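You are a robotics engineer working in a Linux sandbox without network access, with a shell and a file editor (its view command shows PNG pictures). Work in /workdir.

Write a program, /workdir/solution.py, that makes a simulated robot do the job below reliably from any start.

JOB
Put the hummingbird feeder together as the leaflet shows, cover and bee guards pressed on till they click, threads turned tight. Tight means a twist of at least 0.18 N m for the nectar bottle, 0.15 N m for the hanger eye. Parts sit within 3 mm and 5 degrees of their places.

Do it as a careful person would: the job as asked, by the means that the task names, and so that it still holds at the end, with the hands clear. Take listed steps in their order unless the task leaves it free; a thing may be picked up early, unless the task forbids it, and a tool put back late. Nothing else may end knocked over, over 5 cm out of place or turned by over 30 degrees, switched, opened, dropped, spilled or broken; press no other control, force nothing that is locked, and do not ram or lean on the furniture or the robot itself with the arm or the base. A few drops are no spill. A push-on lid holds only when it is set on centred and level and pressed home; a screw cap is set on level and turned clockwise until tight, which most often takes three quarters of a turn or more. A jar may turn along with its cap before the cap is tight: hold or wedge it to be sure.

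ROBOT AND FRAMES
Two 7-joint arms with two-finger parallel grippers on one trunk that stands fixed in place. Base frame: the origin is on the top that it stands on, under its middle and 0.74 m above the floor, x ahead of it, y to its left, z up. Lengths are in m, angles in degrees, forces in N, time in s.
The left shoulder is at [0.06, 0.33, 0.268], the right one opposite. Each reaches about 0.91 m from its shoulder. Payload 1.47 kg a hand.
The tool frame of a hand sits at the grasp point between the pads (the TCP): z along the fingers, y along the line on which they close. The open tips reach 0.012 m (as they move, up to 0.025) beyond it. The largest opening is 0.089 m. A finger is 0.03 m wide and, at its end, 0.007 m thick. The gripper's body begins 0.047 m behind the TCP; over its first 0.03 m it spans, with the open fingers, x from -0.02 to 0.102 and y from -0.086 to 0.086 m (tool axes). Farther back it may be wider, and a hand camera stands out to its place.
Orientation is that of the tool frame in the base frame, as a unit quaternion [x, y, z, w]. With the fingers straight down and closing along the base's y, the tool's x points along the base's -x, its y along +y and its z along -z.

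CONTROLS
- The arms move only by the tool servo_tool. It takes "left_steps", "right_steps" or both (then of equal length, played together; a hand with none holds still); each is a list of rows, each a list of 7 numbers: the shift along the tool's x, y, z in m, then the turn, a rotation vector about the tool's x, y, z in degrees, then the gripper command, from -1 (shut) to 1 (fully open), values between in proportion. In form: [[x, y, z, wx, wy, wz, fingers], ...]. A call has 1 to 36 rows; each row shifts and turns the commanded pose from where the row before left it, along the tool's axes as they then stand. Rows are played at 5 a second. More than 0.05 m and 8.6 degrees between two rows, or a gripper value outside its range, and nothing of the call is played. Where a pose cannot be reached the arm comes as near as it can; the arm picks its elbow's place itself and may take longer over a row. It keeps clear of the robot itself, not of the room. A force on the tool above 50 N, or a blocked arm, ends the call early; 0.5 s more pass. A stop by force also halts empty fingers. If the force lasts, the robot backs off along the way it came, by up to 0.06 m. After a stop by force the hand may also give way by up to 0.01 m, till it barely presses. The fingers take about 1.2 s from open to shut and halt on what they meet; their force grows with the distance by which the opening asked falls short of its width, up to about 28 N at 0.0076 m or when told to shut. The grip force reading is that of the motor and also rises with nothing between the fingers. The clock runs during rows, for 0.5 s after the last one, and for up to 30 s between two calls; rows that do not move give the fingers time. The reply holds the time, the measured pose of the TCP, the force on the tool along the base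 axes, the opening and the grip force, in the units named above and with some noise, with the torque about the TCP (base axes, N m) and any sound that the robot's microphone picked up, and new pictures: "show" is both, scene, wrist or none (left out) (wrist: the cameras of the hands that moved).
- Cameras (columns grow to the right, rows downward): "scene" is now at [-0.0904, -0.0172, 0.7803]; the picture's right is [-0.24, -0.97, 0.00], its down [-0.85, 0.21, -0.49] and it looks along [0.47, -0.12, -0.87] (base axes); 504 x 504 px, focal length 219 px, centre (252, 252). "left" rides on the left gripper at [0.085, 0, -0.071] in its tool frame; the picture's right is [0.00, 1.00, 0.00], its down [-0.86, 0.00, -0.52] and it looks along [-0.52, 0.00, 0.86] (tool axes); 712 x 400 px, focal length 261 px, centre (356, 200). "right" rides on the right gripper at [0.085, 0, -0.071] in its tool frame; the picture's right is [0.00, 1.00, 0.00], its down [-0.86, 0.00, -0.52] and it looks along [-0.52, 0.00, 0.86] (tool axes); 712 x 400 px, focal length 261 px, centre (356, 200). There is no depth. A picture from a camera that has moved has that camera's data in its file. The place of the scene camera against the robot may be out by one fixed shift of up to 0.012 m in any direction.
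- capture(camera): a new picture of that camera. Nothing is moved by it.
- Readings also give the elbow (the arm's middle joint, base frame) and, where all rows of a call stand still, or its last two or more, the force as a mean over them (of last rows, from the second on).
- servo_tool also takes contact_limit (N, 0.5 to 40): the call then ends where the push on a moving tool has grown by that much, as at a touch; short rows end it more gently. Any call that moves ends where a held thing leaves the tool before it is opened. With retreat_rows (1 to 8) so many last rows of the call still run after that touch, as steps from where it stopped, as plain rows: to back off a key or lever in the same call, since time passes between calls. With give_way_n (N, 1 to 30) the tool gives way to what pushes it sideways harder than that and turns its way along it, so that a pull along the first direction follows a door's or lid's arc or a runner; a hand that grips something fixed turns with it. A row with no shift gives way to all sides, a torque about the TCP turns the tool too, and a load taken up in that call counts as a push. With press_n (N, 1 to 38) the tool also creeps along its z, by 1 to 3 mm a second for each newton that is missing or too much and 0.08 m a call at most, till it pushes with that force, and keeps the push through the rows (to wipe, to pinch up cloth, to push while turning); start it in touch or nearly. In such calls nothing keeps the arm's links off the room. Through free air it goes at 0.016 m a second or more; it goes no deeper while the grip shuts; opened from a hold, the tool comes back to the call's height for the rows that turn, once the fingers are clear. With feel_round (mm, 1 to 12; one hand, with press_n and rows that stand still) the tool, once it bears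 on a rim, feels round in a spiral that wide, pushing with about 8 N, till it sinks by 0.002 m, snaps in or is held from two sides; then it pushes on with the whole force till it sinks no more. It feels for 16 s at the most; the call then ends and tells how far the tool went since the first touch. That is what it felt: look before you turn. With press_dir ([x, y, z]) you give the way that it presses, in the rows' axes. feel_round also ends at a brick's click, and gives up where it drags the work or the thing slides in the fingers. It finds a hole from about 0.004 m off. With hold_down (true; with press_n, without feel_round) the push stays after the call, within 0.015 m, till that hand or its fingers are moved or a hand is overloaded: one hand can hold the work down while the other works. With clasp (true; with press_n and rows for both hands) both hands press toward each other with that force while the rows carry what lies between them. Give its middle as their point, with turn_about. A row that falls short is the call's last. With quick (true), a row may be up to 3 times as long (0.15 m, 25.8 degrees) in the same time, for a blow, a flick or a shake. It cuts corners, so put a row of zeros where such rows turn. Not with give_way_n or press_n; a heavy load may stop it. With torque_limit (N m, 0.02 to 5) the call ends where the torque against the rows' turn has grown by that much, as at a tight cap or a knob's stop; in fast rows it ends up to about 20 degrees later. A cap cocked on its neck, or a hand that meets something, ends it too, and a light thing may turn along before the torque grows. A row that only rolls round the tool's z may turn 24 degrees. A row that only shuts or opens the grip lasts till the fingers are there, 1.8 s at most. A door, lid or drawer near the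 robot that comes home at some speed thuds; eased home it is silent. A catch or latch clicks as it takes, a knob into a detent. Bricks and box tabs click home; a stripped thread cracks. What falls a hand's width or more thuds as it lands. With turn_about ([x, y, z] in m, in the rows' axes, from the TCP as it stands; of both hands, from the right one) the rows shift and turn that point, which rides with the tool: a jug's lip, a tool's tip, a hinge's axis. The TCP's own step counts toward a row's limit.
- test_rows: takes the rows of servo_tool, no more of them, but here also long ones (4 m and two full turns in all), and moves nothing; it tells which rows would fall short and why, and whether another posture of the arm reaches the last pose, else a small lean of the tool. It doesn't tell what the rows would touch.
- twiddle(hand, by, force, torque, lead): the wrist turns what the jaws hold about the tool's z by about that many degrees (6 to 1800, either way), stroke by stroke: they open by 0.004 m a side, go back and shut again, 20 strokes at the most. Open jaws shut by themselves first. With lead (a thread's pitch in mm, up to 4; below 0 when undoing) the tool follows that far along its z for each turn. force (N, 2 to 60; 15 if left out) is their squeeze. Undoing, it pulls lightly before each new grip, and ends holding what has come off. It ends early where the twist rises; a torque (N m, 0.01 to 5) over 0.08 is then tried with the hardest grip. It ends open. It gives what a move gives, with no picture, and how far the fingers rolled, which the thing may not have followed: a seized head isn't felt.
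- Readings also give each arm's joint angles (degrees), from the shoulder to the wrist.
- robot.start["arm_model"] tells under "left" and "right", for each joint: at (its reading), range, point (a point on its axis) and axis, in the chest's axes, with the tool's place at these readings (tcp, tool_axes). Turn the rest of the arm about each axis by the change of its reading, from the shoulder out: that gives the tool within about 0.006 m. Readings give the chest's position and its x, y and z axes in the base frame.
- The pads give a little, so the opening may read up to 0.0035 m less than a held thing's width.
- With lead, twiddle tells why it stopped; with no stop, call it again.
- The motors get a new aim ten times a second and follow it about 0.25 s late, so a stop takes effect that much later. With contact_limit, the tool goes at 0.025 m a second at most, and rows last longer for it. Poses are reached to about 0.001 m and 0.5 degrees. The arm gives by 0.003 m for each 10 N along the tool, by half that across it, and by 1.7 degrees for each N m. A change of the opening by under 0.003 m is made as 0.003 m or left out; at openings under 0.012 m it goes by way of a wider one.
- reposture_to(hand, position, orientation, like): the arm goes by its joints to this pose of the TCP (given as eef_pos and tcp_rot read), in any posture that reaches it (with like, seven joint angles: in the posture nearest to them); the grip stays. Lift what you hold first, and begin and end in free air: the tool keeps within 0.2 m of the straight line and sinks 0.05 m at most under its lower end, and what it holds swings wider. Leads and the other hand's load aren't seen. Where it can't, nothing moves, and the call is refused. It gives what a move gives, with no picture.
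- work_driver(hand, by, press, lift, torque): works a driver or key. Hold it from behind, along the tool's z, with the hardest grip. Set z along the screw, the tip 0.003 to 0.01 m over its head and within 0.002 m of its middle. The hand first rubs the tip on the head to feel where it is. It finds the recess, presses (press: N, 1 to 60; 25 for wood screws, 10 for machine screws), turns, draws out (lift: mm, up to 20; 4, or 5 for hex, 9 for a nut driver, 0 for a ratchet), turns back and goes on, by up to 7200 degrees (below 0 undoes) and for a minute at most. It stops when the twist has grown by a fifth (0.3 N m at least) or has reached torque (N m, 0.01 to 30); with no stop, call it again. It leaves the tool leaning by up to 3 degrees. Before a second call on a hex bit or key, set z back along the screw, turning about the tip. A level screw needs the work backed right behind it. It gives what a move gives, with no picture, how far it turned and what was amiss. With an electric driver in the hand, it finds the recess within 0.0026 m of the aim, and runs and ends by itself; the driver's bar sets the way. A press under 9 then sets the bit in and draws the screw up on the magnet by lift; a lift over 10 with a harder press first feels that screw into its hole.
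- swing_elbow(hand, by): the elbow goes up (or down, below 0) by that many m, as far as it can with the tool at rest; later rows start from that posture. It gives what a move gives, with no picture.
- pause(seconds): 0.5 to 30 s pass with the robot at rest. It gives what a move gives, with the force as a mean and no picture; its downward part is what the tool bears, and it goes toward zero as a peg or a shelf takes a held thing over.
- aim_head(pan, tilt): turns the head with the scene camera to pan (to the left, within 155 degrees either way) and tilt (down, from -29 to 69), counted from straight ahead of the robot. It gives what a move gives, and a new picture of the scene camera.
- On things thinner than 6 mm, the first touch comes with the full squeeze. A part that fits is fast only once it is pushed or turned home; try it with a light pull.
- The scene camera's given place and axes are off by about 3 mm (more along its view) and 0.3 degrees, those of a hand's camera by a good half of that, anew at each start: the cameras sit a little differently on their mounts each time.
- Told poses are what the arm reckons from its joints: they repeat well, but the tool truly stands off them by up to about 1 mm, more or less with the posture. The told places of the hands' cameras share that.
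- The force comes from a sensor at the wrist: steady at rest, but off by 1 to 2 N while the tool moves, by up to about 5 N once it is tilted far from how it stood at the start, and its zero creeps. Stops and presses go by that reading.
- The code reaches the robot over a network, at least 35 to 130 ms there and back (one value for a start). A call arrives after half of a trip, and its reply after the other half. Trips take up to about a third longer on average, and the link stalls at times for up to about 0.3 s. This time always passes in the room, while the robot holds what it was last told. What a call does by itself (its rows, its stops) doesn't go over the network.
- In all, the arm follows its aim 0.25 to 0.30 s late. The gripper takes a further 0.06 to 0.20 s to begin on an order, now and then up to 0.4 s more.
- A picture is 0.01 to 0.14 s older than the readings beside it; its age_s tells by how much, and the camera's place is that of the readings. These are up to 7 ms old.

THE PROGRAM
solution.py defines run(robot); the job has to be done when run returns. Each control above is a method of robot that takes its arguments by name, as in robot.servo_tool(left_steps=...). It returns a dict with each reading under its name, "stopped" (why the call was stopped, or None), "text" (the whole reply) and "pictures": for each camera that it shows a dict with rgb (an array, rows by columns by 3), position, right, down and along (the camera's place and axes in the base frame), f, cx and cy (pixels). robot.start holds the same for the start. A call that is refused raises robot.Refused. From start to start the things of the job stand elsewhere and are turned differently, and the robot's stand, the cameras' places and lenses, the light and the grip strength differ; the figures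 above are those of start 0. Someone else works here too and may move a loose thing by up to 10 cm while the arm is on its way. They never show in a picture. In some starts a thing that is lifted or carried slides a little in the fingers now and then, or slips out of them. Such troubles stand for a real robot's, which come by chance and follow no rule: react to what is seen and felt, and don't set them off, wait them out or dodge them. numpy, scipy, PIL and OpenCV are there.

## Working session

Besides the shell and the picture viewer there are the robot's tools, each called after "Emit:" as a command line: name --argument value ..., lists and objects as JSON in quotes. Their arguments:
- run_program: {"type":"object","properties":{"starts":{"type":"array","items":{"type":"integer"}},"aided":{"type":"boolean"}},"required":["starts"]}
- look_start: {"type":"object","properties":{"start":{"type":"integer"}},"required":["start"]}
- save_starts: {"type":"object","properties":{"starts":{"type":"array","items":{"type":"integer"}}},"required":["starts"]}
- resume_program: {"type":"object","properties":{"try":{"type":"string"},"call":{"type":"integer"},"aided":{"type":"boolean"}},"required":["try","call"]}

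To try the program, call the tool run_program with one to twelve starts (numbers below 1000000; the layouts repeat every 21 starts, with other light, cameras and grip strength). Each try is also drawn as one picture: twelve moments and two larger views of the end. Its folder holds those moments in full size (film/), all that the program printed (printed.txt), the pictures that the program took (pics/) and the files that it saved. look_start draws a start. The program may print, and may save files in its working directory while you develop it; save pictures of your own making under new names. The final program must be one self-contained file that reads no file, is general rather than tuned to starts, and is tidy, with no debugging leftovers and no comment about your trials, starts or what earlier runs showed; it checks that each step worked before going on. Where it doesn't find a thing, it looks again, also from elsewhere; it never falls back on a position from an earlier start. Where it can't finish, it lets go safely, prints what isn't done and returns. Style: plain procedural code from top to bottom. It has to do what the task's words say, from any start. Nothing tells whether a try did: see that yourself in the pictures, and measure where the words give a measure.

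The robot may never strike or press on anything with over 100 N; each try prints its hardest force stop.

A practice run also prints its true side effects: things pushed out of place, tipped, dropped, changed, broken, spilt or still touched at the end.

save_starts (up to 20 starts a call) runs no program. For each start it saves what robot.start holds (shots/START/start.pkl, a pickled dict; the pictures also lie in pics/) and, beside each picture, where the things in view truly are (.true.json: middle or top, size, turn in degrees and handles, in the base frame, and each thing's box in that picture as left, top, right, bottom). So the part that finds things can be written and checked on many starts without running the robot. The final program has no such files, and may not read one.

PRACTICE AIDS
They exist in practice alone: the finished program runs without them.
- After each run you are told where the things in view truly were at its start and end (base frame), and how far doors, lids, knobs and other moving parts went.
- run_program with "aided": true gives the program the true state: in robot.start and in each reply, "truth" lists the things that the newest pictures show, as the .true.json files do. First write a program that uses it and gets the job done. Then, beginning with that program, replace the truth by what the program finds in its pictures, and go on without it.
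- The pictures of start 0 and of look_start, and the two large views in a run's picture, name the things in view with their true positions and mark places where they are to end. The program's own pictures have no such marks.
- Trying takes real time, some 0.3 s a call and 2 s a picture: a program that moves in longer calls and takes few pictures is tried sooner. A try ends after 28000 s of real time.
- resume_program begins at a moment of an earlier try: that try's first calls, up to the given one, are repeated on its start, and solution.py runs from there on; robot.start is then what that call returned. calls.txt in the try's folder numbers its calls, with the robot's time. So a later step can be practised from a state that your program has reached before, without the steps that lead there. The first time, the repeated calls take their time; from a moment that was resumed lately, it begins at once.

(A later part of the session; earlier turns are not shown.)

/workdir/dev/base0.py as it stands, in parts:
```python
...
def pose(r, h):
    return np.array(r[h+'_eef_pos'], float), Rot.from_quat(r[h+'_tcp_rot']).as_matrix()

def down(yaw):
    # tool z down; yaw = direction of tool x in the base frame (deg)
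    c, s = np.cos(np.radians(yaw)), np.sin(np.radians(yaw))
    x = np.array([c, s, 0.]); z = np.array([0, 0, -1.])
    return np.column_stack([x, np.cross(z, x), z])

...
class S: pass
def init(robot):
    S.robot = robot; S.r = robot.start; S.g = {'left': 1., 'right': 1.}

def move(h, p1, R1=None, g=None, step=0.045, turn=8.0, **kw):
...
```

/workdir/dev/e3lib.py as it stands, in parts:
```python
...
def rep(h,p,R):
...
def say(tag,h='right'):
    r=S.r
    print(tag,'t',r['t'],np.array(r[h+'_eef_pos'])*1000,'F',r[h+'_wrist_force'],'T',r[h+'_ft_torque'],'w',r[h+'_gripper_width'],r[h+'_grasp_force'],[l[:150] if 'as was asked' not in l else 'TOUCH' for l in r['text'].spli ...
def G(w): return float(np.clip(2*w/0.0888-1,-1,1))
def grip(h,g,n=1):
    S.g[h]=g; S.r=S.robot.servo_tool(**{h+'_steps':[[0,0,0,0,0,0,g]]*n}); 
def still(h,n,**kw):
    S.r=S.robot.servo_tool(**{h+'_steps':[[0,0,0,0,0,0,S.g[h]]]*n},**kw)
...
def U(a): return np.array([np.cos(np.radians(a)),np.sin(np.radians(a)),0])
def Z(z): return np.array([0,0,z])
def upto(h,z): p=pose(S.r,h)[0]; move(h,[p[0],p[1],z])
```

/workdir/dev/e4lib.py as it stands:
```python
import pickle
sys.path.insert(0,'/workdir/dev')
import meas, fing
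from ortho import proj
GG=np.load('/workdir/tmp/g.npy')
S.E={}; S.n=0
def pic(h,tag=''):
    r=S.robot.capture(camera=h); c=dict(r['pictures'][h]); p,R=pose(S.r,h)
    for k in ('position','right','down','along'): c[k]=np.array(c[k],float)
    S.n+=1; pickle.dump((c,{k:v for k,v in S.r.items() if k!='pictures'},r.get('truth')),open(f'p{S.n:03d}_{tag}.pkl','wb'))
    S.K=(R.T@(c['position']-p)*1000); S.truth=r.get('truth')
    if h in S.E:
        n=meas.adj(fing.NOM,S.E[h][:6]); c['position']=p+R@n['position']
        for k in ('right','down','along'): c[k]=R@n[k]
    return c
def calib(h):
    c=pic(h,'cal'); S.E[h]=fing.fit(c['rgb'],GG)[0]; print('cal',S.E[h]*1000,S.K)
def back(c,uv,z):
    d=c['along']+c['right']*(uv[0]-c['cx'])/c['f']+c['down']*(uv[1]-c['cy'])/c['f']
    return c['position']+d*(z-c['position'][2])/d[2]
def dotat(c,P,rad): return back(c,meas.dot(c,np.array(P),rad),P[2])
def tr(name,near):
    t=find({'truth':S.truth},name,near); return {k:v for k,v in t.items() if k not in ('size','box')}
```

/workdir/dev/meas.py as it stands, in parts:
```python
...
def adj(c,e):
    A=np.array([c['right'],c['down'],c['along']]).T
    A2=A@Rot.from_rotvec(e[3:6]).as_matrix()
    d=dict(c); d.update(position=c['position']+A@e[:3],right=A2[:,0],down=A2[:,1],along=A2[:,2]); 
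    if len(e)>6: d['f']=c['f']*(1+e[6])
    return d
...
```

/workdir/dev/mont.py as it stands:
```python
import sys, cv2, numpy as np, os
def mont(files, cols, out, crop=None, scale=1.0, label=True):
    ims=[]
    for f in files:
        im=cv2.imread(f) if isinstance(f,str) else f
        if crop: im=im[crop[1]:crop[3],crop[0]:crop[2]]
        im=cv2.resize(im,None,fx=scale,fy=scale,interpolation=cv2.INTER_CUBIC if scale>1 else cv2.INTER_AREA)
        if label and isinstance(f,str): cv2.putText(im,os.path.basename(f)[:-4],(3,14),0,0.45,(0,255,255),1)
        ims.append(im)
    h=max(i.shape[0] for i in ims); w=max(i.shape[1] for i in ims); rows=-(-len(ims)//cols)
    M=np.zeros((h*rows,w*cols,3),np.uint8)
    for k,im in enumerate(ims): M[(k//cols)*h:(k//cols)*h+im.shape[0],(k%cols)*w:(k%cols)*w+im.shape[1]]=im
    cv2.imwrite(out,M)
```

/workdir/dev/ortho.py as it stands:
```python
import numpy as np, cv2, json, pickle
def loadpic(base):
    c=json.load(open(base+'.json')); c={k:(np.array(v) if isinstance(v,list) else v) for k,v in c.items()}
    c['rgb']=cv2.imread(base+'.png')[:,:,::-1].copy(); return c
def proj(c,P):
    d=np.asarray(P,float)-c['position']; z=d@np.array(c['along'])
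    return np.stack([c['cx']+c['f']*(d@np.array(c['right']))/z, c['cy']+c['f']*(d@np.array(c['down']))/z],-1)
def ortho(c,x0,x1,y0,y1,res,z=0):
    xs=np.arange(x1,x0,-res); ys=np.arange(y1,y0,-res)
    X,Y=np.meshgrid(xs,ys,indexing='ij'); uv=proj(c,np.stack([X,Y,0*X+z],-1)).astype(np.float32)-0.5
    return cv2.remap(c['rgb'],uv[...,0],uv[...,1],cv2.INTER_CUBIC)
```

```bash
cd /workdir; head -c 3000 runs/008_start14/printed.txt
```

```text
cal [   0.64   -1.81    1.07    0.33   -2.51   -1.26 -192.72] [ 84.66  -0.42 -70.4 ]
[[ 445.69 -222.78   55.5 ]
 [ 436.6  -169.57   55.5 ]
 [ 383.18 -161.79   55.5 ]
 [ 359.23 -210.21   55.5 ]
 [ 397.91 -247.93   55.5 ]]
flower t 63.2 [460.2 -75.1  27.1] F [-0.2, 0.0, 0.4] T [0.0, -0.03, 0.0] w 0.0288 27.9 []
{'name': 'feeder flower', 'centre': [0.36, -0.21, 0.063], 'yaw': -80.0, 'tilt': 0, 'foot_top_z': [0.059, 0.067]}
flower down t 68.6 [ 360.1 -209.9   64.4] F [0.1, -0.2, 0.7] T [0.02, 0.01, 0.0] w 0.0288 28.1 ['TOUCH']
{'name': 'feeder flower', 'centre': [0.361, -0.21, 0.042], 'yaw': -80.0, 'tilt': 0, 'foot_top_z': [0.038, 0.046]}
{'name': 'feeder flower', 'centre': [0.361, -0.21, 0.042], 'yaw': -80.0, 'tilt': 0, 'foot_top_z': [0.038, 0.046]}
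guard t 74.5 [ 512.7 -163.4   29.1] F [0.1, 0.0, 0.3] T [0.0, 0.02, -0.01] w 0.016 28.0 []
{'name': 'bee guard', 'centre': [0.36, -0.21, 0.066], 'yaw': -121.0, 'tilt': 0, 'foot_top_z': [0.059, 0.073]}
guard touch t 79.1 [ 359.2 -210.2   82.1] F [-0.1, -0.1, 0.0] T [0.01, -0.01, 0.0] w 0.016 27.3 ['TOUCH']
{'name': 'bee guard', 'centre': [0.36, -0.21, 0.06], 'yaw': -121.0, 'tilt': 0, 'foot_top_z': [0.053, 0.067]}
press 5 t 80.6 [ 359.9 -209.9   75.6] F [0.1, -1.4, 5.0] T [-0.03, 0.04, 0.0] w 0.016 27.7 []
press 8 t 82.1 [ 359.8 -209.8   75.5] F [-1.3, -2.1, 7.4] T [-0.08, 0.06, 0.01] w 0.016 28.2 []
press 11 t 83.5 [ 360.  -209.9   75.5] F [-2.0, -0.3, 9.4] T [-0.01, 0.09, -0.01] w 0.016 27.7 []
press 14 t 84.9 [ 360.4 -209.7   75.4] F [-4.1, -1.0, 14.5] T [-0.04, 0.15, 0.0] w 0.016 27.4 []
press 18 t 86.4 [ 360.6 -209.5   74.7] F [-5.4, -1.6, 17.4] T [-0.01, 0.11, 0.01] w 0.016 28.4 ['heard: snap']
{'name': 'bee guard', 'centre': [0.362, -0.209, 0.053], 'yaw': -121.0, 'tilt': 0, 'foot_top_z': [0.046, 0.059]}
{'name': 'bee guard', 'centre': [0.361, -0.209, 0.053], 'yaw': -121.0, 'tilt': 0, 'foot_top_z': [0.046, 0.059]} {'name': 'feeder cover', 'centre': [0.407, -0.202, 0.041], 'yaw': -116.0, 'tilt': 0, 'foot_top_z': [0.023, 0.059]}
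flower t 100.3 [ 597.9 -121.1   26. ] F [-0.3, 0.2, 0.2] T [-0.02, -0.04, 0.0] w 0.0288 27.9 []
{'name': 'feeder flower', 'centre': [0.398, -0.25, 0.065], 'yaw': -8.0, 'tilt': 1, 'foot_top_z': [0.061, 0.069]}
flower down t 106.5 [ 398.2 -250.    80.5] F [-0.3, 0.0, 0.5] T [-0.01, -0.01, 0.0] w 0.0288 27.9 ['TOUCH']
{'name': 'feeder flower', 'centre': [0.398, -0.25, 0.059], 'yaw': -8.0, 'tilt': 2, 'foot_top_z': [0.054, 0.063]}
{'name': 'feeder flower', 'centre': [0.392, -0.255, 0.051], 'yaw': -52.0, 'tilt': 90, 'foot_top_z': [0.032, 0.071]}
guard t 116.0 [655.7 -63.9  28.4] F [0.2, 0.0, -0.1] T [-0.01, 0.03, 0.0] w 0.016 28.1 []
{'name': 'bee guard', 'centre': [0.4, -0.249, 0.071], 'yaw': -48.0, 'tilt': 1, 'foot_top_z': [0.065, 0.078]}
guard touch t 121.2 [ 399.4 -248.7   92.2] F [0.0, 0.3, 1.1] T [-0.03, 0.03, -0.01] w 0.016 27.6 ['TOUCH']
{'name': 'bee guard', 'centre': [0.399, -0.249, 0.071], 'yaw': -49.0, 'tilt': 6, 'foot_top_z': [0.064, 0.079]}
press 5 t 122.8 [ 399.6 -249.
```

```bash
cd /workdir
cat > dev/t.py <<'EOF'
import sys; sys.path.insert(0,'dev')
from meas import *
import fing
e=np.load('tmp/e14.npy')
def strip(c,ctr,ang,z,L,W,res):
    u=np.array([np.cos(np.radians(ang)),np.sin(np.radians(ang)),0]); v=np.array([u[1],-u[0],0])
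    a,b=np.meshgrid(np.arange(-L,L,res),np.arange(-W,W,res)); P=np.array([ctr[0],ctr[1],z])+a[...,None]*u+b[...,None]*v
    uv=proj(c,P).astype(np.float32)-0.5; o=cv2.remap(c['rgb'][:,:,::-1].copy(),uv[...,0],uv[...,1],cv2.INTER_CUBIC)
    o=np.clip(o*1.3,0,255).astype(np.uint8); h,w=o.shape[:2]; st=0.01 if L>0.05 else 0.005
    for k in range(-10,11):
        x=int(round(w/2+k*st/res)); cv2.line(o,(x,h//2-6),(x,h//2+6),(255,255,0),1); y=int(round(h/2+k*st/res)); cv2.line(o,(w//2-6,y),(w//2+6,y),(255,255,0),1)
    return o
ims=[strip(adj(loadpic(D+n+'_left'),e[:6]),(0.171,0.058),-65,0.026,0.09,0.04,0.0002) for n in ('056','058')]
e2=np.array([0.6,-1.8,1.8,0.5,-2.5,-1.3])/1000
ims+=[strip(adj(loadpic('runs/006_start14/pics/'+n+'_right'),e2),(0.171,0.058),-65,0.026,0.09,0.04,0.0002) for n in ('029','034')]
ims+=[strip(adj(loadpic(D+n+'_left'),e[:6]),(0.493,0.065),-67,0.011,0.045,0.02,0.0001) for n in ('004','007')]
mont(ims,2,'tmp/a.png')
EOF
python3 dev/t.py
```

```text
(no output)
```

View /workdir/tmp/a.png

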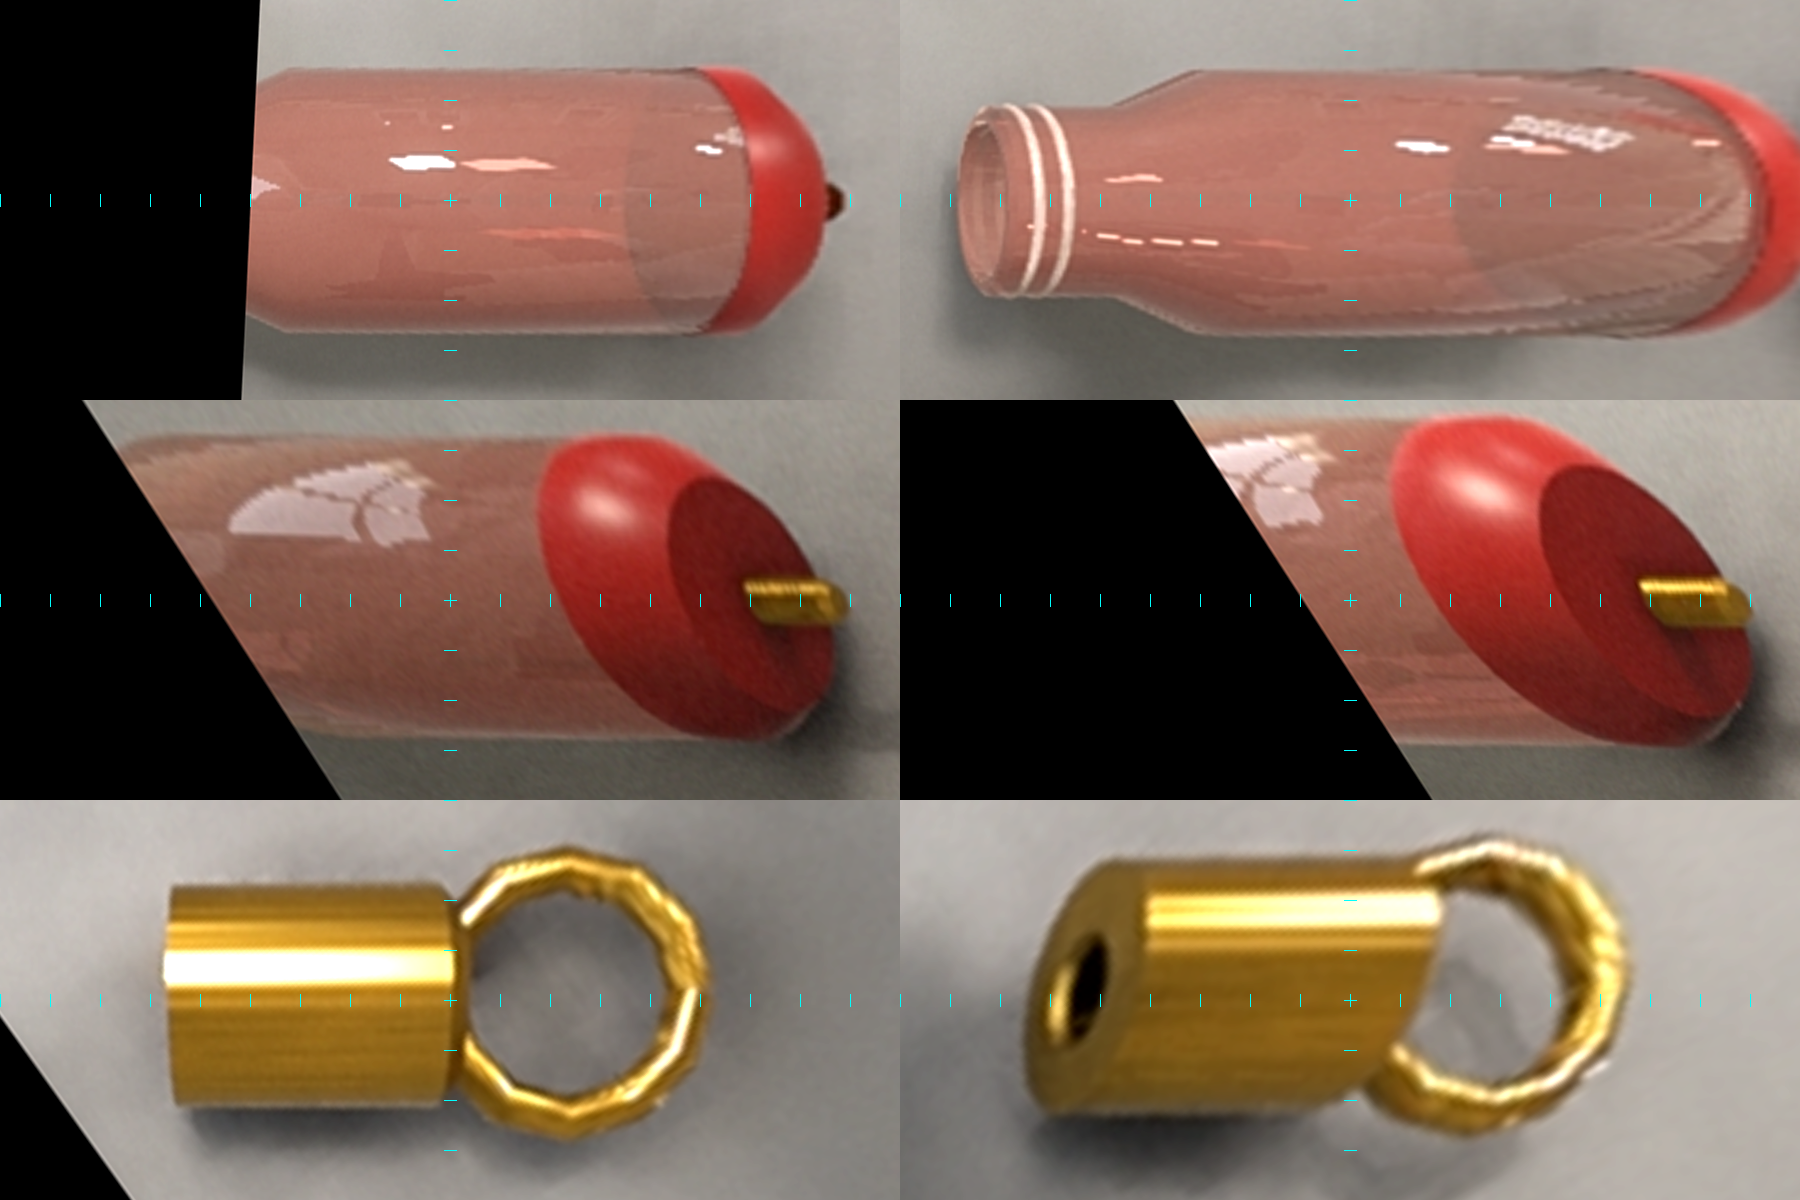

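```bash
cd /workdir
cd dev; cat > e5.py <<'EOF'
def tilted(u,al,sgn=1):
    # tool leaning back toward horizontal direction u by al degrees; sgn=1 camera up
    a=np.radians(al); z=-u*np.sin(a)-Z(np.cos(a)); x=sgn*(-u*np.cos(a)+Z(np.sin(a)))
    return np.column_stack([x,np.cross(z,x),z])
def run(robot):
    init(robot); h='right'
    grip(h,1); calib(h)
    B=np.array([0.4047,-0.2024,0])
    u=U(-65); mouth=np.array([0.171,0.058,0.026])-0.0735*u
    R=tilted(u,45); pad=mouth+0.085*u; p=pad+Z(0.012)-0.0*R[:,2]
    upto(h,0.2); rep(h,p+Z(0.12),R); grip(h,G(0.07)); pic(h,'bo'); print(tr('bottle',p))
    move(h,p); grip(h,-1); say('bottle'); move(h,p+Z(0.1)); pic(h,'bo'); say('lifted'); print(tr('bottle',p))
    # part frame: axis u -> Z
    E=Rot.from_rotvec(np.cross(u,Z(1))*np.pi/2).as_matrix(); Y=Rot.from_euler('z',115,degrees=True).as_matrix()
    spot=np.array([0.32,0.0,0]); R2=Y@E@R; p2=spot+Y@E@(p-mouth)
    print(p2,R2); move(h,p2+Z(0.03),R2); say('over'); pic(h,'bo'); print(tr('bottle',spot))
    move(h,p2-Z(0.004),contact_limit=2.5); say('stood'); pic(h,'bo'); print(tr('bottle',spot))
    grip(h,G(0.075)); move(h,pose(S.r,h)[0]-0.08*R2[:,2]); pic(h,'bo'); print(tr('bottle',spot))
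    upto(h,0.22); R=down(150); rep(h,spot+Z(0.22),R); move(h,spot+Z(0.19)); c=pic(h,'botop'); t=tr('bottle',spot); print(t)
    spot=np.array(t['centre'])*[1,1,0]
    move(h,spot+Z(0.125)); grip(h,-1); say('top grip'); pic(h,'botop'); upto(h,0.205); move(h,B+Z(0.205)); pic(h,'botop'); print(tr('bottle',B))
    move(h,B+Z(0.19)); move(h,B+Z(0.15),contact_limit=3); say('in socket'); pic(h,'bo'); print(tr('bottle',B))
    still(h,4,press_n=6); say('pressed')
    for k in range(8):
        S.r=robot.servo_tool(right_steps=[[0,0,0,0,0,8,-1]]*5,press_n=8,torque_limit=0.25); say('turn %d'%k); print(S.r['right_joint angles'][6])
        if S.r['stopped']: break
    pic(h,'bo'); print(tr('bottle',B),tr('cover',B))
EOF
cat base0.py kin.py e3lib.py e4lib.py e5.py > ../solution.py
```

```text
(no output)
```

Emit:
resume_program --try "006_start14" --call 41 --aided true

```text
start 14: the program ran to its end; ended at 105 s after 40 calls; force stops 0; side effects: feeder bottle is still touched; picture: runs/009_start14/film.png
truly, at the start (base frame, m): feeder basin middle [0.403, -0.203, 0.017], turned -141.0 degrees; perch ring middle [0.569, -0.3, 0.006], turned -44.0 degrees; feeder flower middle [0.63, -0.475, 0.004], turned -162.0 degrees; feeder flower middle [0.598, -0.121, 0.004], turned 19.0 degrees; feeder flower middle [0.461, -0.075, 0.004], turned -94.0 degrees; feeder flower middle [0.671, -0.416, 0.004], turned 112.0 degrees; feeder flower middle [0.707, -0.344, 0.004], turned -99.0 degrees; ant moat middle [0.685, -0.165, 0.007], turned 50.0 degrees; feeder cover middle [0.248, -0.124, 0.018], turned -139.0 degrees; bee guard middle [0.514, -0.163, 0.007], turned -121.0 degrees; bee guard middle [0.381, 0.192, 0.007], turned 22.0 degrees;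 bee guard middle [0.656, -0.064, 0.007], turned -48.0 degrees; bee guard middle [0.299, 0.121, 0.007], turned -140.0 degrees; nectar bottle middle [0.171, 0.057, 0.026], turned 115.0 degrees; hanger eye middle [0.493, 0.064, 0.011], turned 23.0 degrees; leaflet middle [0.389, -0.526, 0.133], turned 135.0 degrees
truly, at the end (base frame, m): feeder basin middle [0.407, -0.201, 0.017], turned -141.0 degrees; perch ring middle [0.407, -0.201, 0.014], turned -44.0 degrees; feeder flower middle [0.63, -0.475, 0.004], turned -162.0 degrees; feeder flower middle [0.598, -0.121, 0.004], turned 19.0 degrees; feeder flower middle [0.461, -0.075, 0.004], turned -94.0 degrees; feeder flower middle [0.671, -0.416, 0.004], turned 112.0 degrees; feeder flower middle [0.707, -0.344, 0.004], turned -99.0 degrees; ant moat middle [0.685, -0.165, 0.007], turned 50.0 degrees; feeder cover middle [0.407, -0.201, 0.041], turned -116.0 degrees; bee guard middle [0.514, -0.163, 0.007], turned -121.0 degrees; bee guard middle [0.381, 0.192, 0.007], turned 22.0 degrees; bee guard middle [0.656, -0.064, 0.007], turned -48.0 degrees; bee guard middle [0.299, 0.121, 0.007], turned -140.0 degrees; nectar bottle middle [0.407, -0.201, 0.118], turned -89.0 degrees; hanger eye middle [0.493, 0.064, 0.011], turned 23.0 degrees; leaflet middle [0.389, -0.526, 0.133], turned 135.0 degrees
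.0521 27.0 []
lifted t 65.8 [175.4  46.6 138.1] F [0.2, -0.7, -1.7] T [0.22, 0.03, -0.02] w 0.0521 27.2 []
{'name': 'nectar bottle', 'centre': [0.171, 0.057, 0.126], 'yaw': -156.0, 'tilt': 90, 'foot_top_z': [0.1, 0.153]}
[ 0.31 -0.01  0.09] [[-0.45 -0.77  0.45]
 [-0.54  0.64  0.54]
 [-0.71 -0.   -0.71]]
over t 72.0 [312.1  -7.4 115.1] F [0.7, 0.7, -1.7] T [-0.02, -0.01, -0.03] w 0.0521 27.1 []
{'name': 'nectar bottle', 'centre': [0.32, 0.002, 0.104], 'yaw': -130.0, 'tilt': 0, 'foot_top_z': [0.029, 0.18]}
stood t 74.2 [313.1  -9.1  86.5] F [0.4, 0.1, 0.0] T [0.08, -0.11, -0.02] w 0.0521 27.5 ['TOUCH']
{'name': 'nectar bottle', 'centre': [0.321, 0.0, 0.076], 'yaw': -130.0, 'tilt': 1, 'foot_top_z': [0.0, 0.152]}
{'name': 'nectar bottle', 'centre': [0.32, 0.0, 0.076], 'yaw': -130.0, 'tilt': 0, 'foot_top_z': [0.0, 0.151]}
{'name': 'nectar bottle', 'centre': [0.32, 0.0, 0.076], 'yaw': -130.0, 'tilt': 0, 'foot_top_z': [0.0, 0.151]}
top grip t 85.0 [320.1   0.4 125.4] F [0.1, 0.1, 0.2] T [-0.04, 0.01, 0.0] w 0.0512 27.0 []
{'name': 'nectar bottle', 'centre': [0.405, -0.202, 0.156], 'yaw': -130.0, 'tilt': 0, 'foot_top_z': [0.08, 0.231]}
in socket t 90.4 [ 405.1 -201.9  171.3] F [0.2, 0.3, 0.2] T [0.07, -0.12, -0.02] w 0.0512 27.0 ['TOUCH']
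{'name': 'nectar bottle', 'centre': [0.406, -0.202, 0.121], 'yaw': -130.0, 'tilt': 0, 'foot_top_z': [0.046, 0.197]}
pressed t 91.9 [ 405.9 -201.6  171. ] F [-0.2, 0.5, 4.8] T [0.08, -0.04, 0.02] w 0.0512 27.2 []
turn 0 t 93.5 [ 406.4 -201.2  170.5] F [-1.6, -0.2, 6.8] T [0.09, -0.18, 0.04] w 0.0512 28.0 []
-86.6
turn 1 t 95.2 [ 406.7 -201.3  170.2] F [1.1, 0.0, 6.4] T [-0.19, 0.01, 0.04] w 0.0512 27.8 []
-47.7
turn 2 t 96.8 [ 406.9 -201.4  169.8] F [1.1, 0.0, 6.4] T [-0.13, 0.13, 0.04] w 0.0512 27.4 []
-8.9
turn 3 t 98.4 [ 406.7 -201.9  169.4] F [1.7, -0.2, 6.1] T [-0.08, 0.19, 0.03] w 0.0512 27.3 []
29.6
turn 4 t 100.1 [ 406.6 -201.9  169. ] F [1.1, -1.9, 6.4] T [-0.06, 0.19, 0.04] w 0.0512 27.0 []
68.4
turn 5 t 101.7 [ 406.4 -201.9  168.3] F [-1.1, -1.7, 8.1] T [-0.03, 0.17, 0.04] w 0.0512 27.6 []
106.7
turn 6 t 103.4 [ 406.1 -201.7  167.9] F [-0.2, 0.6, 5.8] T [0.03, 0.28, 0.04] w 0.0512 26.8 []
145.0
turn 7 t 105.0 [ 406.1 -201.3  167.7] F [-2.0, 0.4, 8.5] T [0.22, 0.01, 0.01] w 0.0512 27.6 []
175.9
{'name': 'nectar bottle', 'centre': [0.407, -0.201, 0.118], 'yaw': -89.0, 'tilt': 0, 'foot_top_z': [0.042, 0.193]} {'name': 'feeder cover', 'centre': [0.407, -0.201, 0.041], 'yaw': -116.0, 'tilt': 0, 'foot_top_z': [0.023, 0.059]}
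```

```bash
cd /workdir; head -c 2600 runs/009_start14/printed.txt;  python3 -c "
import sys,glob; sys.path.insert(0,'dev')
from mont import *
f=sorted(glob.glob('runs/009_start14/pics/*.png'))[-10:]
mont(f,5,'tmp/a.png',crop=(156,0,556,400),scale=0.9)
"
```

```text
cal [   0.64   -1.81    1.07    0.33   -2.51   -1.26 -192.72] [ 84.66  -0.42 -70.4 ]
{'name': 'nectar bottle', 'centre': [0.171, 0.057, 0.026], 'yaw': 115.0, 'tilt': 90, 'foot_top_z': [0.0, 0.052]}
bottle t 64.5 [175.6  46.7  37.9] F [0.5, -0.6, -0.9] T [0.2, 0.07, 0.01] w 0.0521 27.0 []
lifted t 65.8 [175.4  46.6 138.1] F [0.2, -0.7, -1.7] T [0.22, 0.03, -0.02] w 0.0521 27.2 []
{'name': 'nectar bottle', 'centre': [0.171, 0.057, 0.126], 'yaw': -156.0, 'tilt': 90, 'foot_top_z': [0.1, 0.153]}
[ 0.31 -0.01  0.09] [[-0.45 -0.77  0.45]
 [-0.54  0.64  0.54]
 [-0.71 -0.   -0.71]]
over t 72.0 [312.1  -7.4 115.1] F [0.7, 0.7, -1.7] T [-0.02, -0.01, -0.03] w 0.0521 27.1 []
{'name': 'nectar bottle', 'centre': [0.32, 0.002, 0.104], 'yaw': -130.0, 'tilt': 0, 'foot_top_z': [0.029, 0.18]}
stood t 74.2 [313.1  -9.1  86.5] F [0.4, 0.1, 0.0] T [0.08, -0.11, -0.02] w 0.0521 27.5 ['TOUCH']
{'name': 'nectar bottle', 'centre': [0.321, 0.0, 0.076], 'yaw': -130.0, 'tilt': 1, 'foot_top_z': [0.0, 0.152]}
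{'name': 'nectar bottle', 'centre': [0.32, 0.0, 0.076], 'yaw': -130.0, 'tilt': 0, 'foot_top_z': [0.0, 0.151]}
{'name': 'nectar bottle', 'centre': [0.32, 0.0, 0.076], 'yaw': -130.0, 'tilt': 0, 'foot_top_z': [0.0, 0.151]}
top grip t 85.0 [320.1   0.4 125.4] F [0.1, 0.1, 0.2] T [-0.04, 0.01, 0.0] w 0.0512 27.0 []
{'name': 'nectar bottle', 'centre': [0.405, -0.202, 0.156], 'yaw': -130.0, 'tilt': 0, 'foot_top_z': [0.08, 0.231]}
in socket t 90.4 [ 405.1 -201.9  171.3] F [0.2, 0.3, 0.2] T [0.07, -0.12, -0.02] w 0.0512 27.0 ['TOUCH']
{'name': 'nectar bottle', 'centre': [0.406, -0.202, 0.121], 'yaw': -130.0, 'tilt': 0, 'foot_top_z': [0.046, 0.197]}
pressed t 91.9 [ 405.9 -201.6  171. ] F [-0.2, 0.5, 4.8] T [0.08, -0.04, 0.02] w 0.0512 27.2 []
turn 0 t 93.5 [ 406.4 -201.2  170.5] F [-1.6, -0.2, 6.8] T [0.09, -0.18, 0.04] w 0.0512 28.0 []
-86.6
turn 1 t 95.2 [ 406.7 -201.3  170.2] F [1.1, 0.0, 6.4] T [-0.19, 0.01, 0.04] w 0.0512 27.8 []
-47.7
turn 2 t 96.8 [ 406.9 -201.4  169.8] F [1.1, 0.0, 6.4] T [-0.13, 0.13, 0.04] w 0.0512 27.4 []
-8.9
turn 3 t 98.4 [ 406.7 -201.9  169.4] F [1.7, -0.2, 6.1] T [-0.08, 0.19, 0.03] w 0.0512 27.3 []
29.6
turn 4 t 100.1 [ 406.6 -201.9  169. ] F [1.1, -1.9, 6.4] T [-0.06, 0.19, 0.04] w 0.0512 27.0 []
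68.4
turn 5 t 101.7 [ 406.4 -201.9  168.3] F [-1.1, -1.7, 8.1] T [-0.03, 0.17, 0.04] w 0.0512 27.6 []
106.7
turn 6 t 103.4 [ 406.1 -201.7  167.9] F [-0.2, 0.6, 5.8] T [0.03, 0.28, 0.04] w 0.0512 26.8 []
145.0
turn 7 t 105.0 [ 406.1 -201.3  167.7] F [-2.0, 0.4, 8.5] T [0.22, 0.01, 0.01] w 0.0512 27.6 []
175.9
{'name': 'nectar bottle', 'centre': [0.407, -0.201, 0.1
```

View /workdir/tmp/a.png

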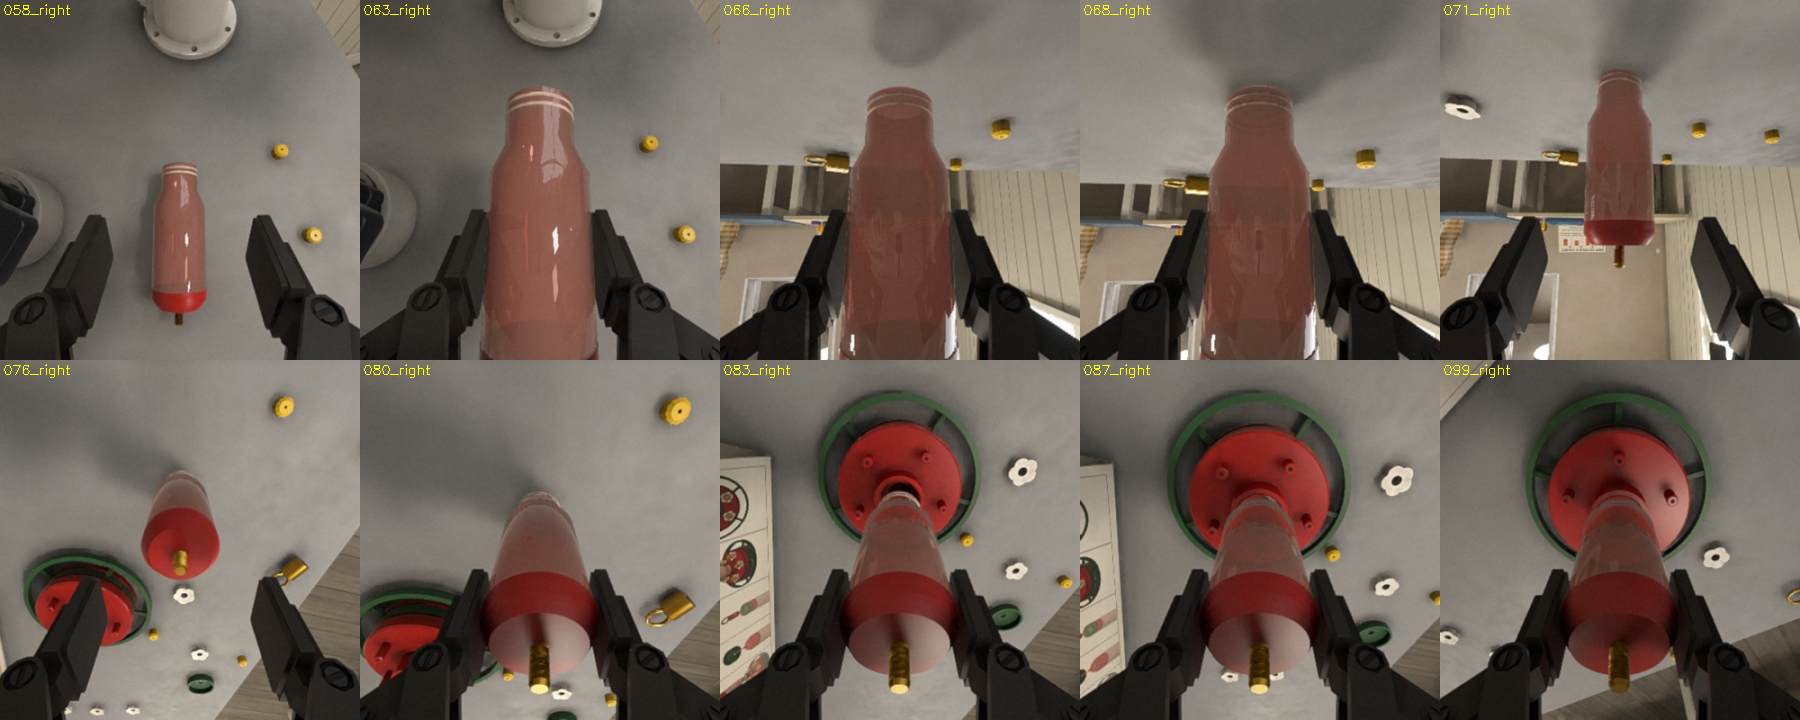

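```bash
cd /workdir
tail -2 runs/009_start14/calls.txt; cd dev; cat > e6.py <<'EOF'
def roll(h,a,g,**kw):
    n=int(np.ceil(abs(a)/(24 if not kw else 8))); S.g[h]=g
    S.r=S.robot.servo_tool(**{h+'_steps':[[0,0,0,0,0,a/n,g]]*n},**kw)
def run(robot):
    init(robot); h='right'; S.g[h]=-1
    for stroke in range(3):
        grip(h,G(0.062)); roll(h,-330,G(0.062)); say('back'); grip(h,-1); say('grip')
        done=False
        for k in range(8):
            S.r=robot.servo_tool(right_steps=[[0,0,0,0,0,8,-1]]*5,press_n=12,torque_limit=0.08); say('turn %d'%k)
            if S.r['stopped']: done=True; break
        if done: break
    pic(h,'bo'); print(tr('bottle',(0.4,-0.2)),tr('cover',(0.4,-0.2)))
    for k in range(14):
        S.r=robot.servo_tool(right_steps=[[0,0,0,0,0,3,-1]]+[[0,0,0,0,0,0,-1]]*3,press_n=18); say('fine %d'%k); print(S.r['right_joint angles'][6])
        if abs(S.r['right_ft_torque'][2])>0.45: break
    pic(h,'bo'); print(tr('bottle',(0.4,-0.2)),tr('cover',(0.4,-0.2)))
EOF
cat base0.py kin.py e3lib.py e4lib.py e6.py > ../solution.py
```

```text
80 105.0 s servo_tool
81 105.3 s capture
```

Emit:
resume_program --try "009_start14" --call 81 --aided true

```text
start 14: the program ran to its end; ended at 156 s after 32 calls; force stops 0; side effects: feeder bottle is still touched; picture: runs/010_start14/film.png
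truly, at the start (base frame, m): feeder basin middle [0.403, -0.203, 0.017], turned -141.0 degrees; perch ring middle [0.569, -0.3, 0.006], turned -44.0 degrees; feeder flower middle [0.63, -0.475, 0.004], turned -162.0 degrees; feeder flower middle [0.598, -0.121, 0.004], turned 19.0 degrees; feeder flower middle [0.461, -0.075, 0.004], turned -94.0 degrees; feeder flower middle [0.671, -0.416, 0.004], turned 112.0 degrees; feeder flower middle [0.707, -0.344, 0.004], turned -99.0 degrees; ant moat middle [0.685, -0.165, 0.007], turned 50.0 degrees; feeder cover middle [0.248, -0.124, 0.018], turned -139.0 degrees; bee guard middle [0.514, -0.163, 0.007], turned -121.0 degrees; bee guard middle [0.381, 0.192, 0.007], turned 22.0 degrees; bee guard middle [0.656, -0.064, 0.007], turned -48.0 degrees; bee guard middle [0.299, 0.121, 0.007], turned -140.0 degrees; nectar bottle middle [0.171, 0.057, 0.026], turned 115.0 degrees; hanger eye middle [0.493, 0.064, 0.011], turned 23.0 degrees; leaflet middle [0.389, -0.526, 0.133], turned 135.0 degrees
truly, at the end (base frame, m): feeder basin middle [0.411, -0.202, 0.017], turned -162.0 degrees; perch ring middle [0.412, -0.202, 0.014], turned -64.0 degrees; feeder flower middle [0.63, -0.475, 0.004], turned -162.0 degrees; feeder flower middle [0.598, -0.121, 0.004], turned 19.0 degrees; feeder flower middle [0.461, -0.075, 0.004], turned -94.0 degrees; feeder flower middle [0.671, -0.416, 0.004], turned 112.0 degrees; feeder flower middle [0.707, -0.344, 0.004], turned -99.0 degrees; ant moat middle [0.685, -0.165, 0.007], turned 50.0 degrees; feeder cover middle [0.411, -0.202, 0.041], turned -140.0 degrees; bee guard middle [0.514, -0.163, 0.007], turned -121.0 degrees; bee guard middle [0.381, 0.192, 0.007], turned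 22.0 degrees; bee guard middle [0.656, -0.064, 0.007], turned -48.0 degrees; bee guard middle [0.299, 0.121, 0.007], turned -140.0 degrees; nectar bottle middle [0.411, -0.202, 0.113], turned -154.0 degrees; hanger eye middle [0.493, 0.064, 0.011], turned 23.0 degrees; leaflet middle [0.389, -0.526, 0.133], turned 135.0 degrees
 7 t 125.3 [ 406.5 -201.4  160.6] F [-3.8, -0.2, 12.8] T [-0.01, 0.23, 0.04] w 0.0521 27.2 []
back t 130.2 [ 404.7 -202.1  154. ] F [0.3, 0.3, -0.2] T [-0.04, 0.03, 0.0] w 0.0616 0.0 []
grip t 132.2 [ 404.7 -201.9  154.3] F [-0.1, 0.1, 0.1] T [-0.01, -0.02, 0.01] w 0.0515 27.7 []
turn 0 t 134.4 [ 407.1 -200.2  153.8] F [-1.4, 1.1, 11.7] T [-0.15, 0.06, 0.03] w 0.0515 27.4 []
turn 1 t 136.0 [ 408.2 -200.8  153.6] F [-0.5, 0.1, 0.8] T [-0.06, 0.05, -0.01] w 0.0515 27.0 ['stopped in row 5 (right hand): the torque grew by the amount asked; the commanded pose is now the measured one']
{'name': 'nectar bottle', 'centre': [0.409, -0.203, 0.113], 'yaw': -113.0, 'tilt': 0, 'foot_top_z': [0.038, 0.189]} {'name': 'feeder cover', 'centre': [0.409, -0.203, 0.041], 'yaw': -114.0, 'tilt': 0, 'foot_top_z': [0.023, 0.059]}
fine 0 t 137.5 [ 410.3 -200.2  153.6] F [-4.4, -2.1, 19.6] T [-0.19, 0.42, 0.19] w 0.0515 27.5 []
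-84.2
fine 1 t 138.9 [ 410.5 -200.   153.6] F [-4.4, -2.5, 19.4] T [-0.13, 0.38, 0.19] w 0.0515 27.6 []
-81.6
fine 2 t 140.4 [ 411.  -199.5  153.6] F [-1.7, -1.3, 18.1] T [-0.09, 0.39, 0.27] w 0.0515 27.7 []
-78.6
fine 3 t 141.8 [ 411.1 -199.5  153.6] F [-1.0, -0.9, 17.9] T [-0.15, 0.45, 0.3] w 0.0515 27.5 []
-75.9
fine 4 t 143.2 [ 411.3 -199.5  153.5] F [-0.9, -0.7, 18.0] T [-0.17, 0.45, 0.32] w 0.0515 27.8 []
-72.8
fine 5 t 144.7 [ 411.4 -199.5  153.5] F [-0.9, -0.8, 18.0] T [-0.14, 0.46, 0.31] w 0.0515 27.3 []
-69.6
fine 6 t 146.1 [ 412.1 -199.6  153.3] F [-1.6, -0.8, 17.8] T [-0.17, 0.22, 0.31] w 0.0515 27.6 []
-66.8
fine 7 t 147.5 [ 411.8 -199.6  153.3] F [-0.5, -1.1, 17.3] T [-0.21, 0.18, 0.32] w 0.0515 27.9 []
-63.8
fine 8 t 149.0 [ 412.5 -199.4  153.3] F [0.1, -1.2, 17.2] T [-0.2, 0.18, 0.32] w 0.0515 27.3 []
-60.9
fine 9 t 150.4 [ 412.5 -198.9  153.1] F [-0.6, -1.7, 19.2] T [-0.19, 0.27, 0.32] w 0.0515 27.0 []
-58.1
fine 10 t 151.8 [ 412.4 -198.9  153.1] F [-0.6, 0.4, 18.5] T [-0.12, 0.22, 0.3] w 0.0515 27.2 []
-55.4
fine 11 t 153.3 [ 412.3 -199.4  153.1] F [-0.3, -1.3, 17.0] T [-0.08, 0.2, 0.3] w 0.0515 27.1 []
-52.5
fine 12 t 154.7 [ 412.5 -198.9  153. ] F [-1.3, -1.6, 19.0] T [0.04, 0.19, 0.32] w 0.0515 27.9 []
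-49.4
fine 13 t 156.2 [ 412.3 -199.2  153. ] F [-0.1, -0.9, 17.3] T [-0.13, 0.2, 0.32] w 0.0515 28.2 []
-46.4
{'name': 'nectar bottle', 'centre': [0.411, -0.202, 0.113], 'yaw': -154.0, 'tilt': 0, 'foot_top_z': [0.038, 0.189]} {'name': 'feeder cover', 'centre': [0.411, -0.202, 0.041], 'yaw': -140.0, 'tilt': 0, 'foot_top_z': [0.022, 0.059]}
```

```bash
cd /workdir; head -c 2200 runs/010_start14/printed.txt; tail -1 runs/010_start14/calls.txt
```

```text
back t 110.4 [ 404.6 -202.2  163.5] F [-0.1, -0.2, -0.3] T [0.02, -0.01, 0.0] w 0.0619 0.1 []
grip t 112.2 [ 405.2 -202.1  164. ] F [0.3, 0.0, 0.3] T [0.02, 0.03, 0.0] w 0.0521 27.8 []
turn 0 t 113.8 [ 407.2 -200.7  163.6] F [-0.7, 1.1, 11.5] T [-0.18, 0.02, 0.03] w 0.0521 28.0 []
turn 1 t 115.5 [ 407.8 -200.6  163.4] F [-0.5, 1.5, 11.8] T [-0.12, 0.25, 0.04] w 0.0521 27.7 []
turn 2 t 117.1 [ 408.5 -201.   162.7] F [0.3, 0.2, 13.3] T [-0.19, 0.06, 0.04] w 0.0521 27.2 []
turn 3 t 118.7 [ 408.5 -201.4  162.3] F [0.5, -1.0, 11.7] T [-0.18, 0.08, 0.04] w 0.0521 27.1 []
turn 4 t 120.4 [ 408.2 -202.3  161.9] F [0.5, -0.6, 11.6] T [-0.38, 0.09, 0.05] w 0.0521 27.5 []
turn 5 t 122.0 [ 407.4 -202.1  161.4] F [1.7, -2.1, 10.5] T [-0.29, 0.36, 0.04] w 0.0521 27.1 []
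turn 6 t 123.6 [ 406.9 -201.8  160.9] F [-2.0, -2.2, 11.8] T [-0.09, 0.23, 0.04] w 0.0521 27.6 []
turn 7 t 125.3 [ 406.5 -201.4  160.6] F [-3.8, -0.2, 12.8] T [-0.01, 0.23, 0.04] w 0.0521 27.2 []
back t 130.2 [ 404.7 -202.1  154. ] F [0.3, 0.3, -0.2] T [-0.04, 0.03, 0.0] w 0.0616 0.0 []
grip t 132.2 [ 404.7 -201.9  154.3] F [-0.1, 0.1, 0.1] T [-0.01, -0.02, 0.01] w 0.0515 27.7 []
turn 0 t 134.4 [ 407.1 -200.2  153.8] F [-1.4, 1.1, 11.7] T [-0.15, 0.06, 0.03] w 0.0515 27.4 []
turn 1 t 136.0 [ 408.2 -200.8  153.6] F [-0.5, 0.1, 0.8] T [-0.06, 0.05, -0.01] w 0.0515 27.0 ['stopped in row 5 (right hand): the torque grew by the amount asked; the commanded pose is now the measured one']
{'name': 'nectar bottle', 'centre': [0.409, -0.203, 0.113], 'yaw': -113.0, 'tilt': 0, 'foot_top_z': [0.038, 0.189]} {'name': 'feeder cover', 'centre': [0.409, -0.203, 0.041], 'yaw': -114.0, 'tilt': 0, 'foot_top_z': [0.023, 0.059]}
fine 0 t 137.5 [ 410.3 -200.2  153.6] F [-4.4, -2.1, 19.6] T [-0.19, 0.42, 0.19] w 0.0515 27.5 []
-84.2
fine 1 t 138.9 [ 410.5 -200.   153.6] F [-4.4, -2.5, 19.4] T [-0.13, 0.38, 0.19] w 0.0515 27.6 []
-81.6
fine 2 t 140.4 [ 411.  -199.5  153.6] F [-1.7, -1.3, 18.1] T [-0.09, 0.39, 0.27] w 0.0515 27.7 []
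-78.6
fine 3 t 141.8 [ 411.1 -199.5  153.6] F [-1.0, -0.9, 17.9] T [-0.15, 0.45, 0.3] w 0.0515 27.5 []
-75.9
fine 4 t 143.2 [ 411.3 -199.5  153.5] F [-0.9, -0.7, 18.0] T [-0.17, 0.45, 0.32] w 0.0515 27.8 []
-113 156.2 s capture
```

```bash
cd /workdir
cd dev; cat >> e4lib.py <<'EOF'
def tilted(u,al,sgn=1):
    a=np.radians(al); z=-u*np.sin(a)-Z(np.cos(a)); x=sgn*(-u*np.cos(a)+Z(np.sin(a)))
    return np.column_stack([x,np.cross(z,x),z])
def roll(h,a,g,**kw):
    n=int(np.ceil(abs(a)/(24 if not kw else 8))); S.g[h]=g
    S.r=S.robot.servo_tool(**{h+'_steps':[[0,0,0,0,0,a/n,g]]*n},**kw)
def fine(h,p,R=None):
    for k in range(4):
        e=(np.array(p)-pose(S.r,h)[0])*1000; print('   fine',e)
        if np.abs(e[:2]).max()<0.25: break
        move(h,p,R)
EOF
cat > e7.py <<'EOF'
def run(robot):
    init(robot); h='right'; S.g[h]=-1
    S.r=robot.servo_tool(right_steps=[[0,0,-0.004,0,0,0,-1]]); say('unload'); S.r=robot.servo_tool(right_steps=[[0,0,-0.002,0,0,0,-1]]); say('unload')
    grip(h,1); say('open'); upto(h,0.26); calib(h)
    B=np.array([0.4112,-0.2022,0])
    for yaw in (180,90):
        rep(h,B+Z(0.225),down(yaw)); pic(h,'stud'); move(h,B+Z(0.225)-0.05*U(yaw)); pic(h,'stud')
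    M=np.array([0.685,-0.165,0]); move(h,B+Z(0.24)); rep(h,M+Z(0.24),down(180)); move(h,M+Z(0.08),g=G(0.066)); pic(h,'moat'); M=np.array(tr('moat',M)['centre'])*[1,1,0]
    move(h,M+Z(0.025)); grip(h,-1); say('moat'); pic(h,'moat'); upto(h,0.24); move(h,B+Z(0.24)); pic(h,'moat'); print(tr('bottle',B),tr('moat',B))
    move(h,B+Z(0.218)); fine(h,B+Z(0.218)); move(h,B+Z(0.19),contact_limit=2.5); say('moat down'); pic(h,'moat'); print(tr('bottle',B),tr('moat',B))
    grip(h,G(0.066)); upto(h,0.26); pic(h,'moat'); print(tr('bottle',B),tr('moat',B))
    u=U(-67); base=np.array([0.493,0.065,0.011])-0.0275*u
    R=tilted(u,57); p=base+0.0185*u-Z(0.007)-R@[-0.015,0,0.025]
    move(h,[0.48,0.03,0.26]); rep(h,p+Z(0.1),R); grip(h,G(0.04)); pic(h,'eye')
    move(h,p); grip(h,-1); say('eye'); pic(h,'eye'); move(h,p+Z(0.06)); pic(h,'eye'); print(tr('eye',p))
    E=Rot.from_rotvec(np.cross(u,Z(1))*np.pi/2).as_matrix(); Y=Rot.from_euler('z',100,degrees=True).as_matrix()
    spot=np.array([0.33,0.0,0]); R2=Y@E@R; p2=spot+Y@E@(p-base)
    move(h,p2+Z(0.04),R2); say('over'); pic(h,'eye'); print(tr('eye',spot))
    move(h,p2-Z(0.004),contact_limit=2.5); say('stood'); pic(h,'eye'); print(tr('eye',spot))
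    grip(h,G(0.045)); move(h,pose(S.r,h)[0]-0.06*R2[:,2]); pic(h,'eye'); print(tr('eye',spot))
    upto(h,0.12); R=down(33+90); rep(h,spot+Z(0.12),R); move(h,spot+Z(0.09)); c=pic(h,'eyetop'); t=tr('eye',spot); print(t)
    spot=np.array(t['centre'])*[1,1,0]
    move(h,spot+Z(0.039)); grip(h,-1); say('top grip'); pic(h,'eyetop'); upto(h,0.25); move(h,B+Z(0.25)); pic(h,'eyetop'); print(tr('eye',B),tr('bottle',B))
    move(h,B+Z(0.232)); fine(h,B+Z(0.232)); move(h,B+Z(0.21),contact_limit=2.5); say('on stud'); pic(h,'eye'); print(tr('eye',B),tr('bottle',B))
EOF
cat base0.py kin.py e3lib.py e4lib.py e7.py > ../solution.py
```

```text
(no output)
```

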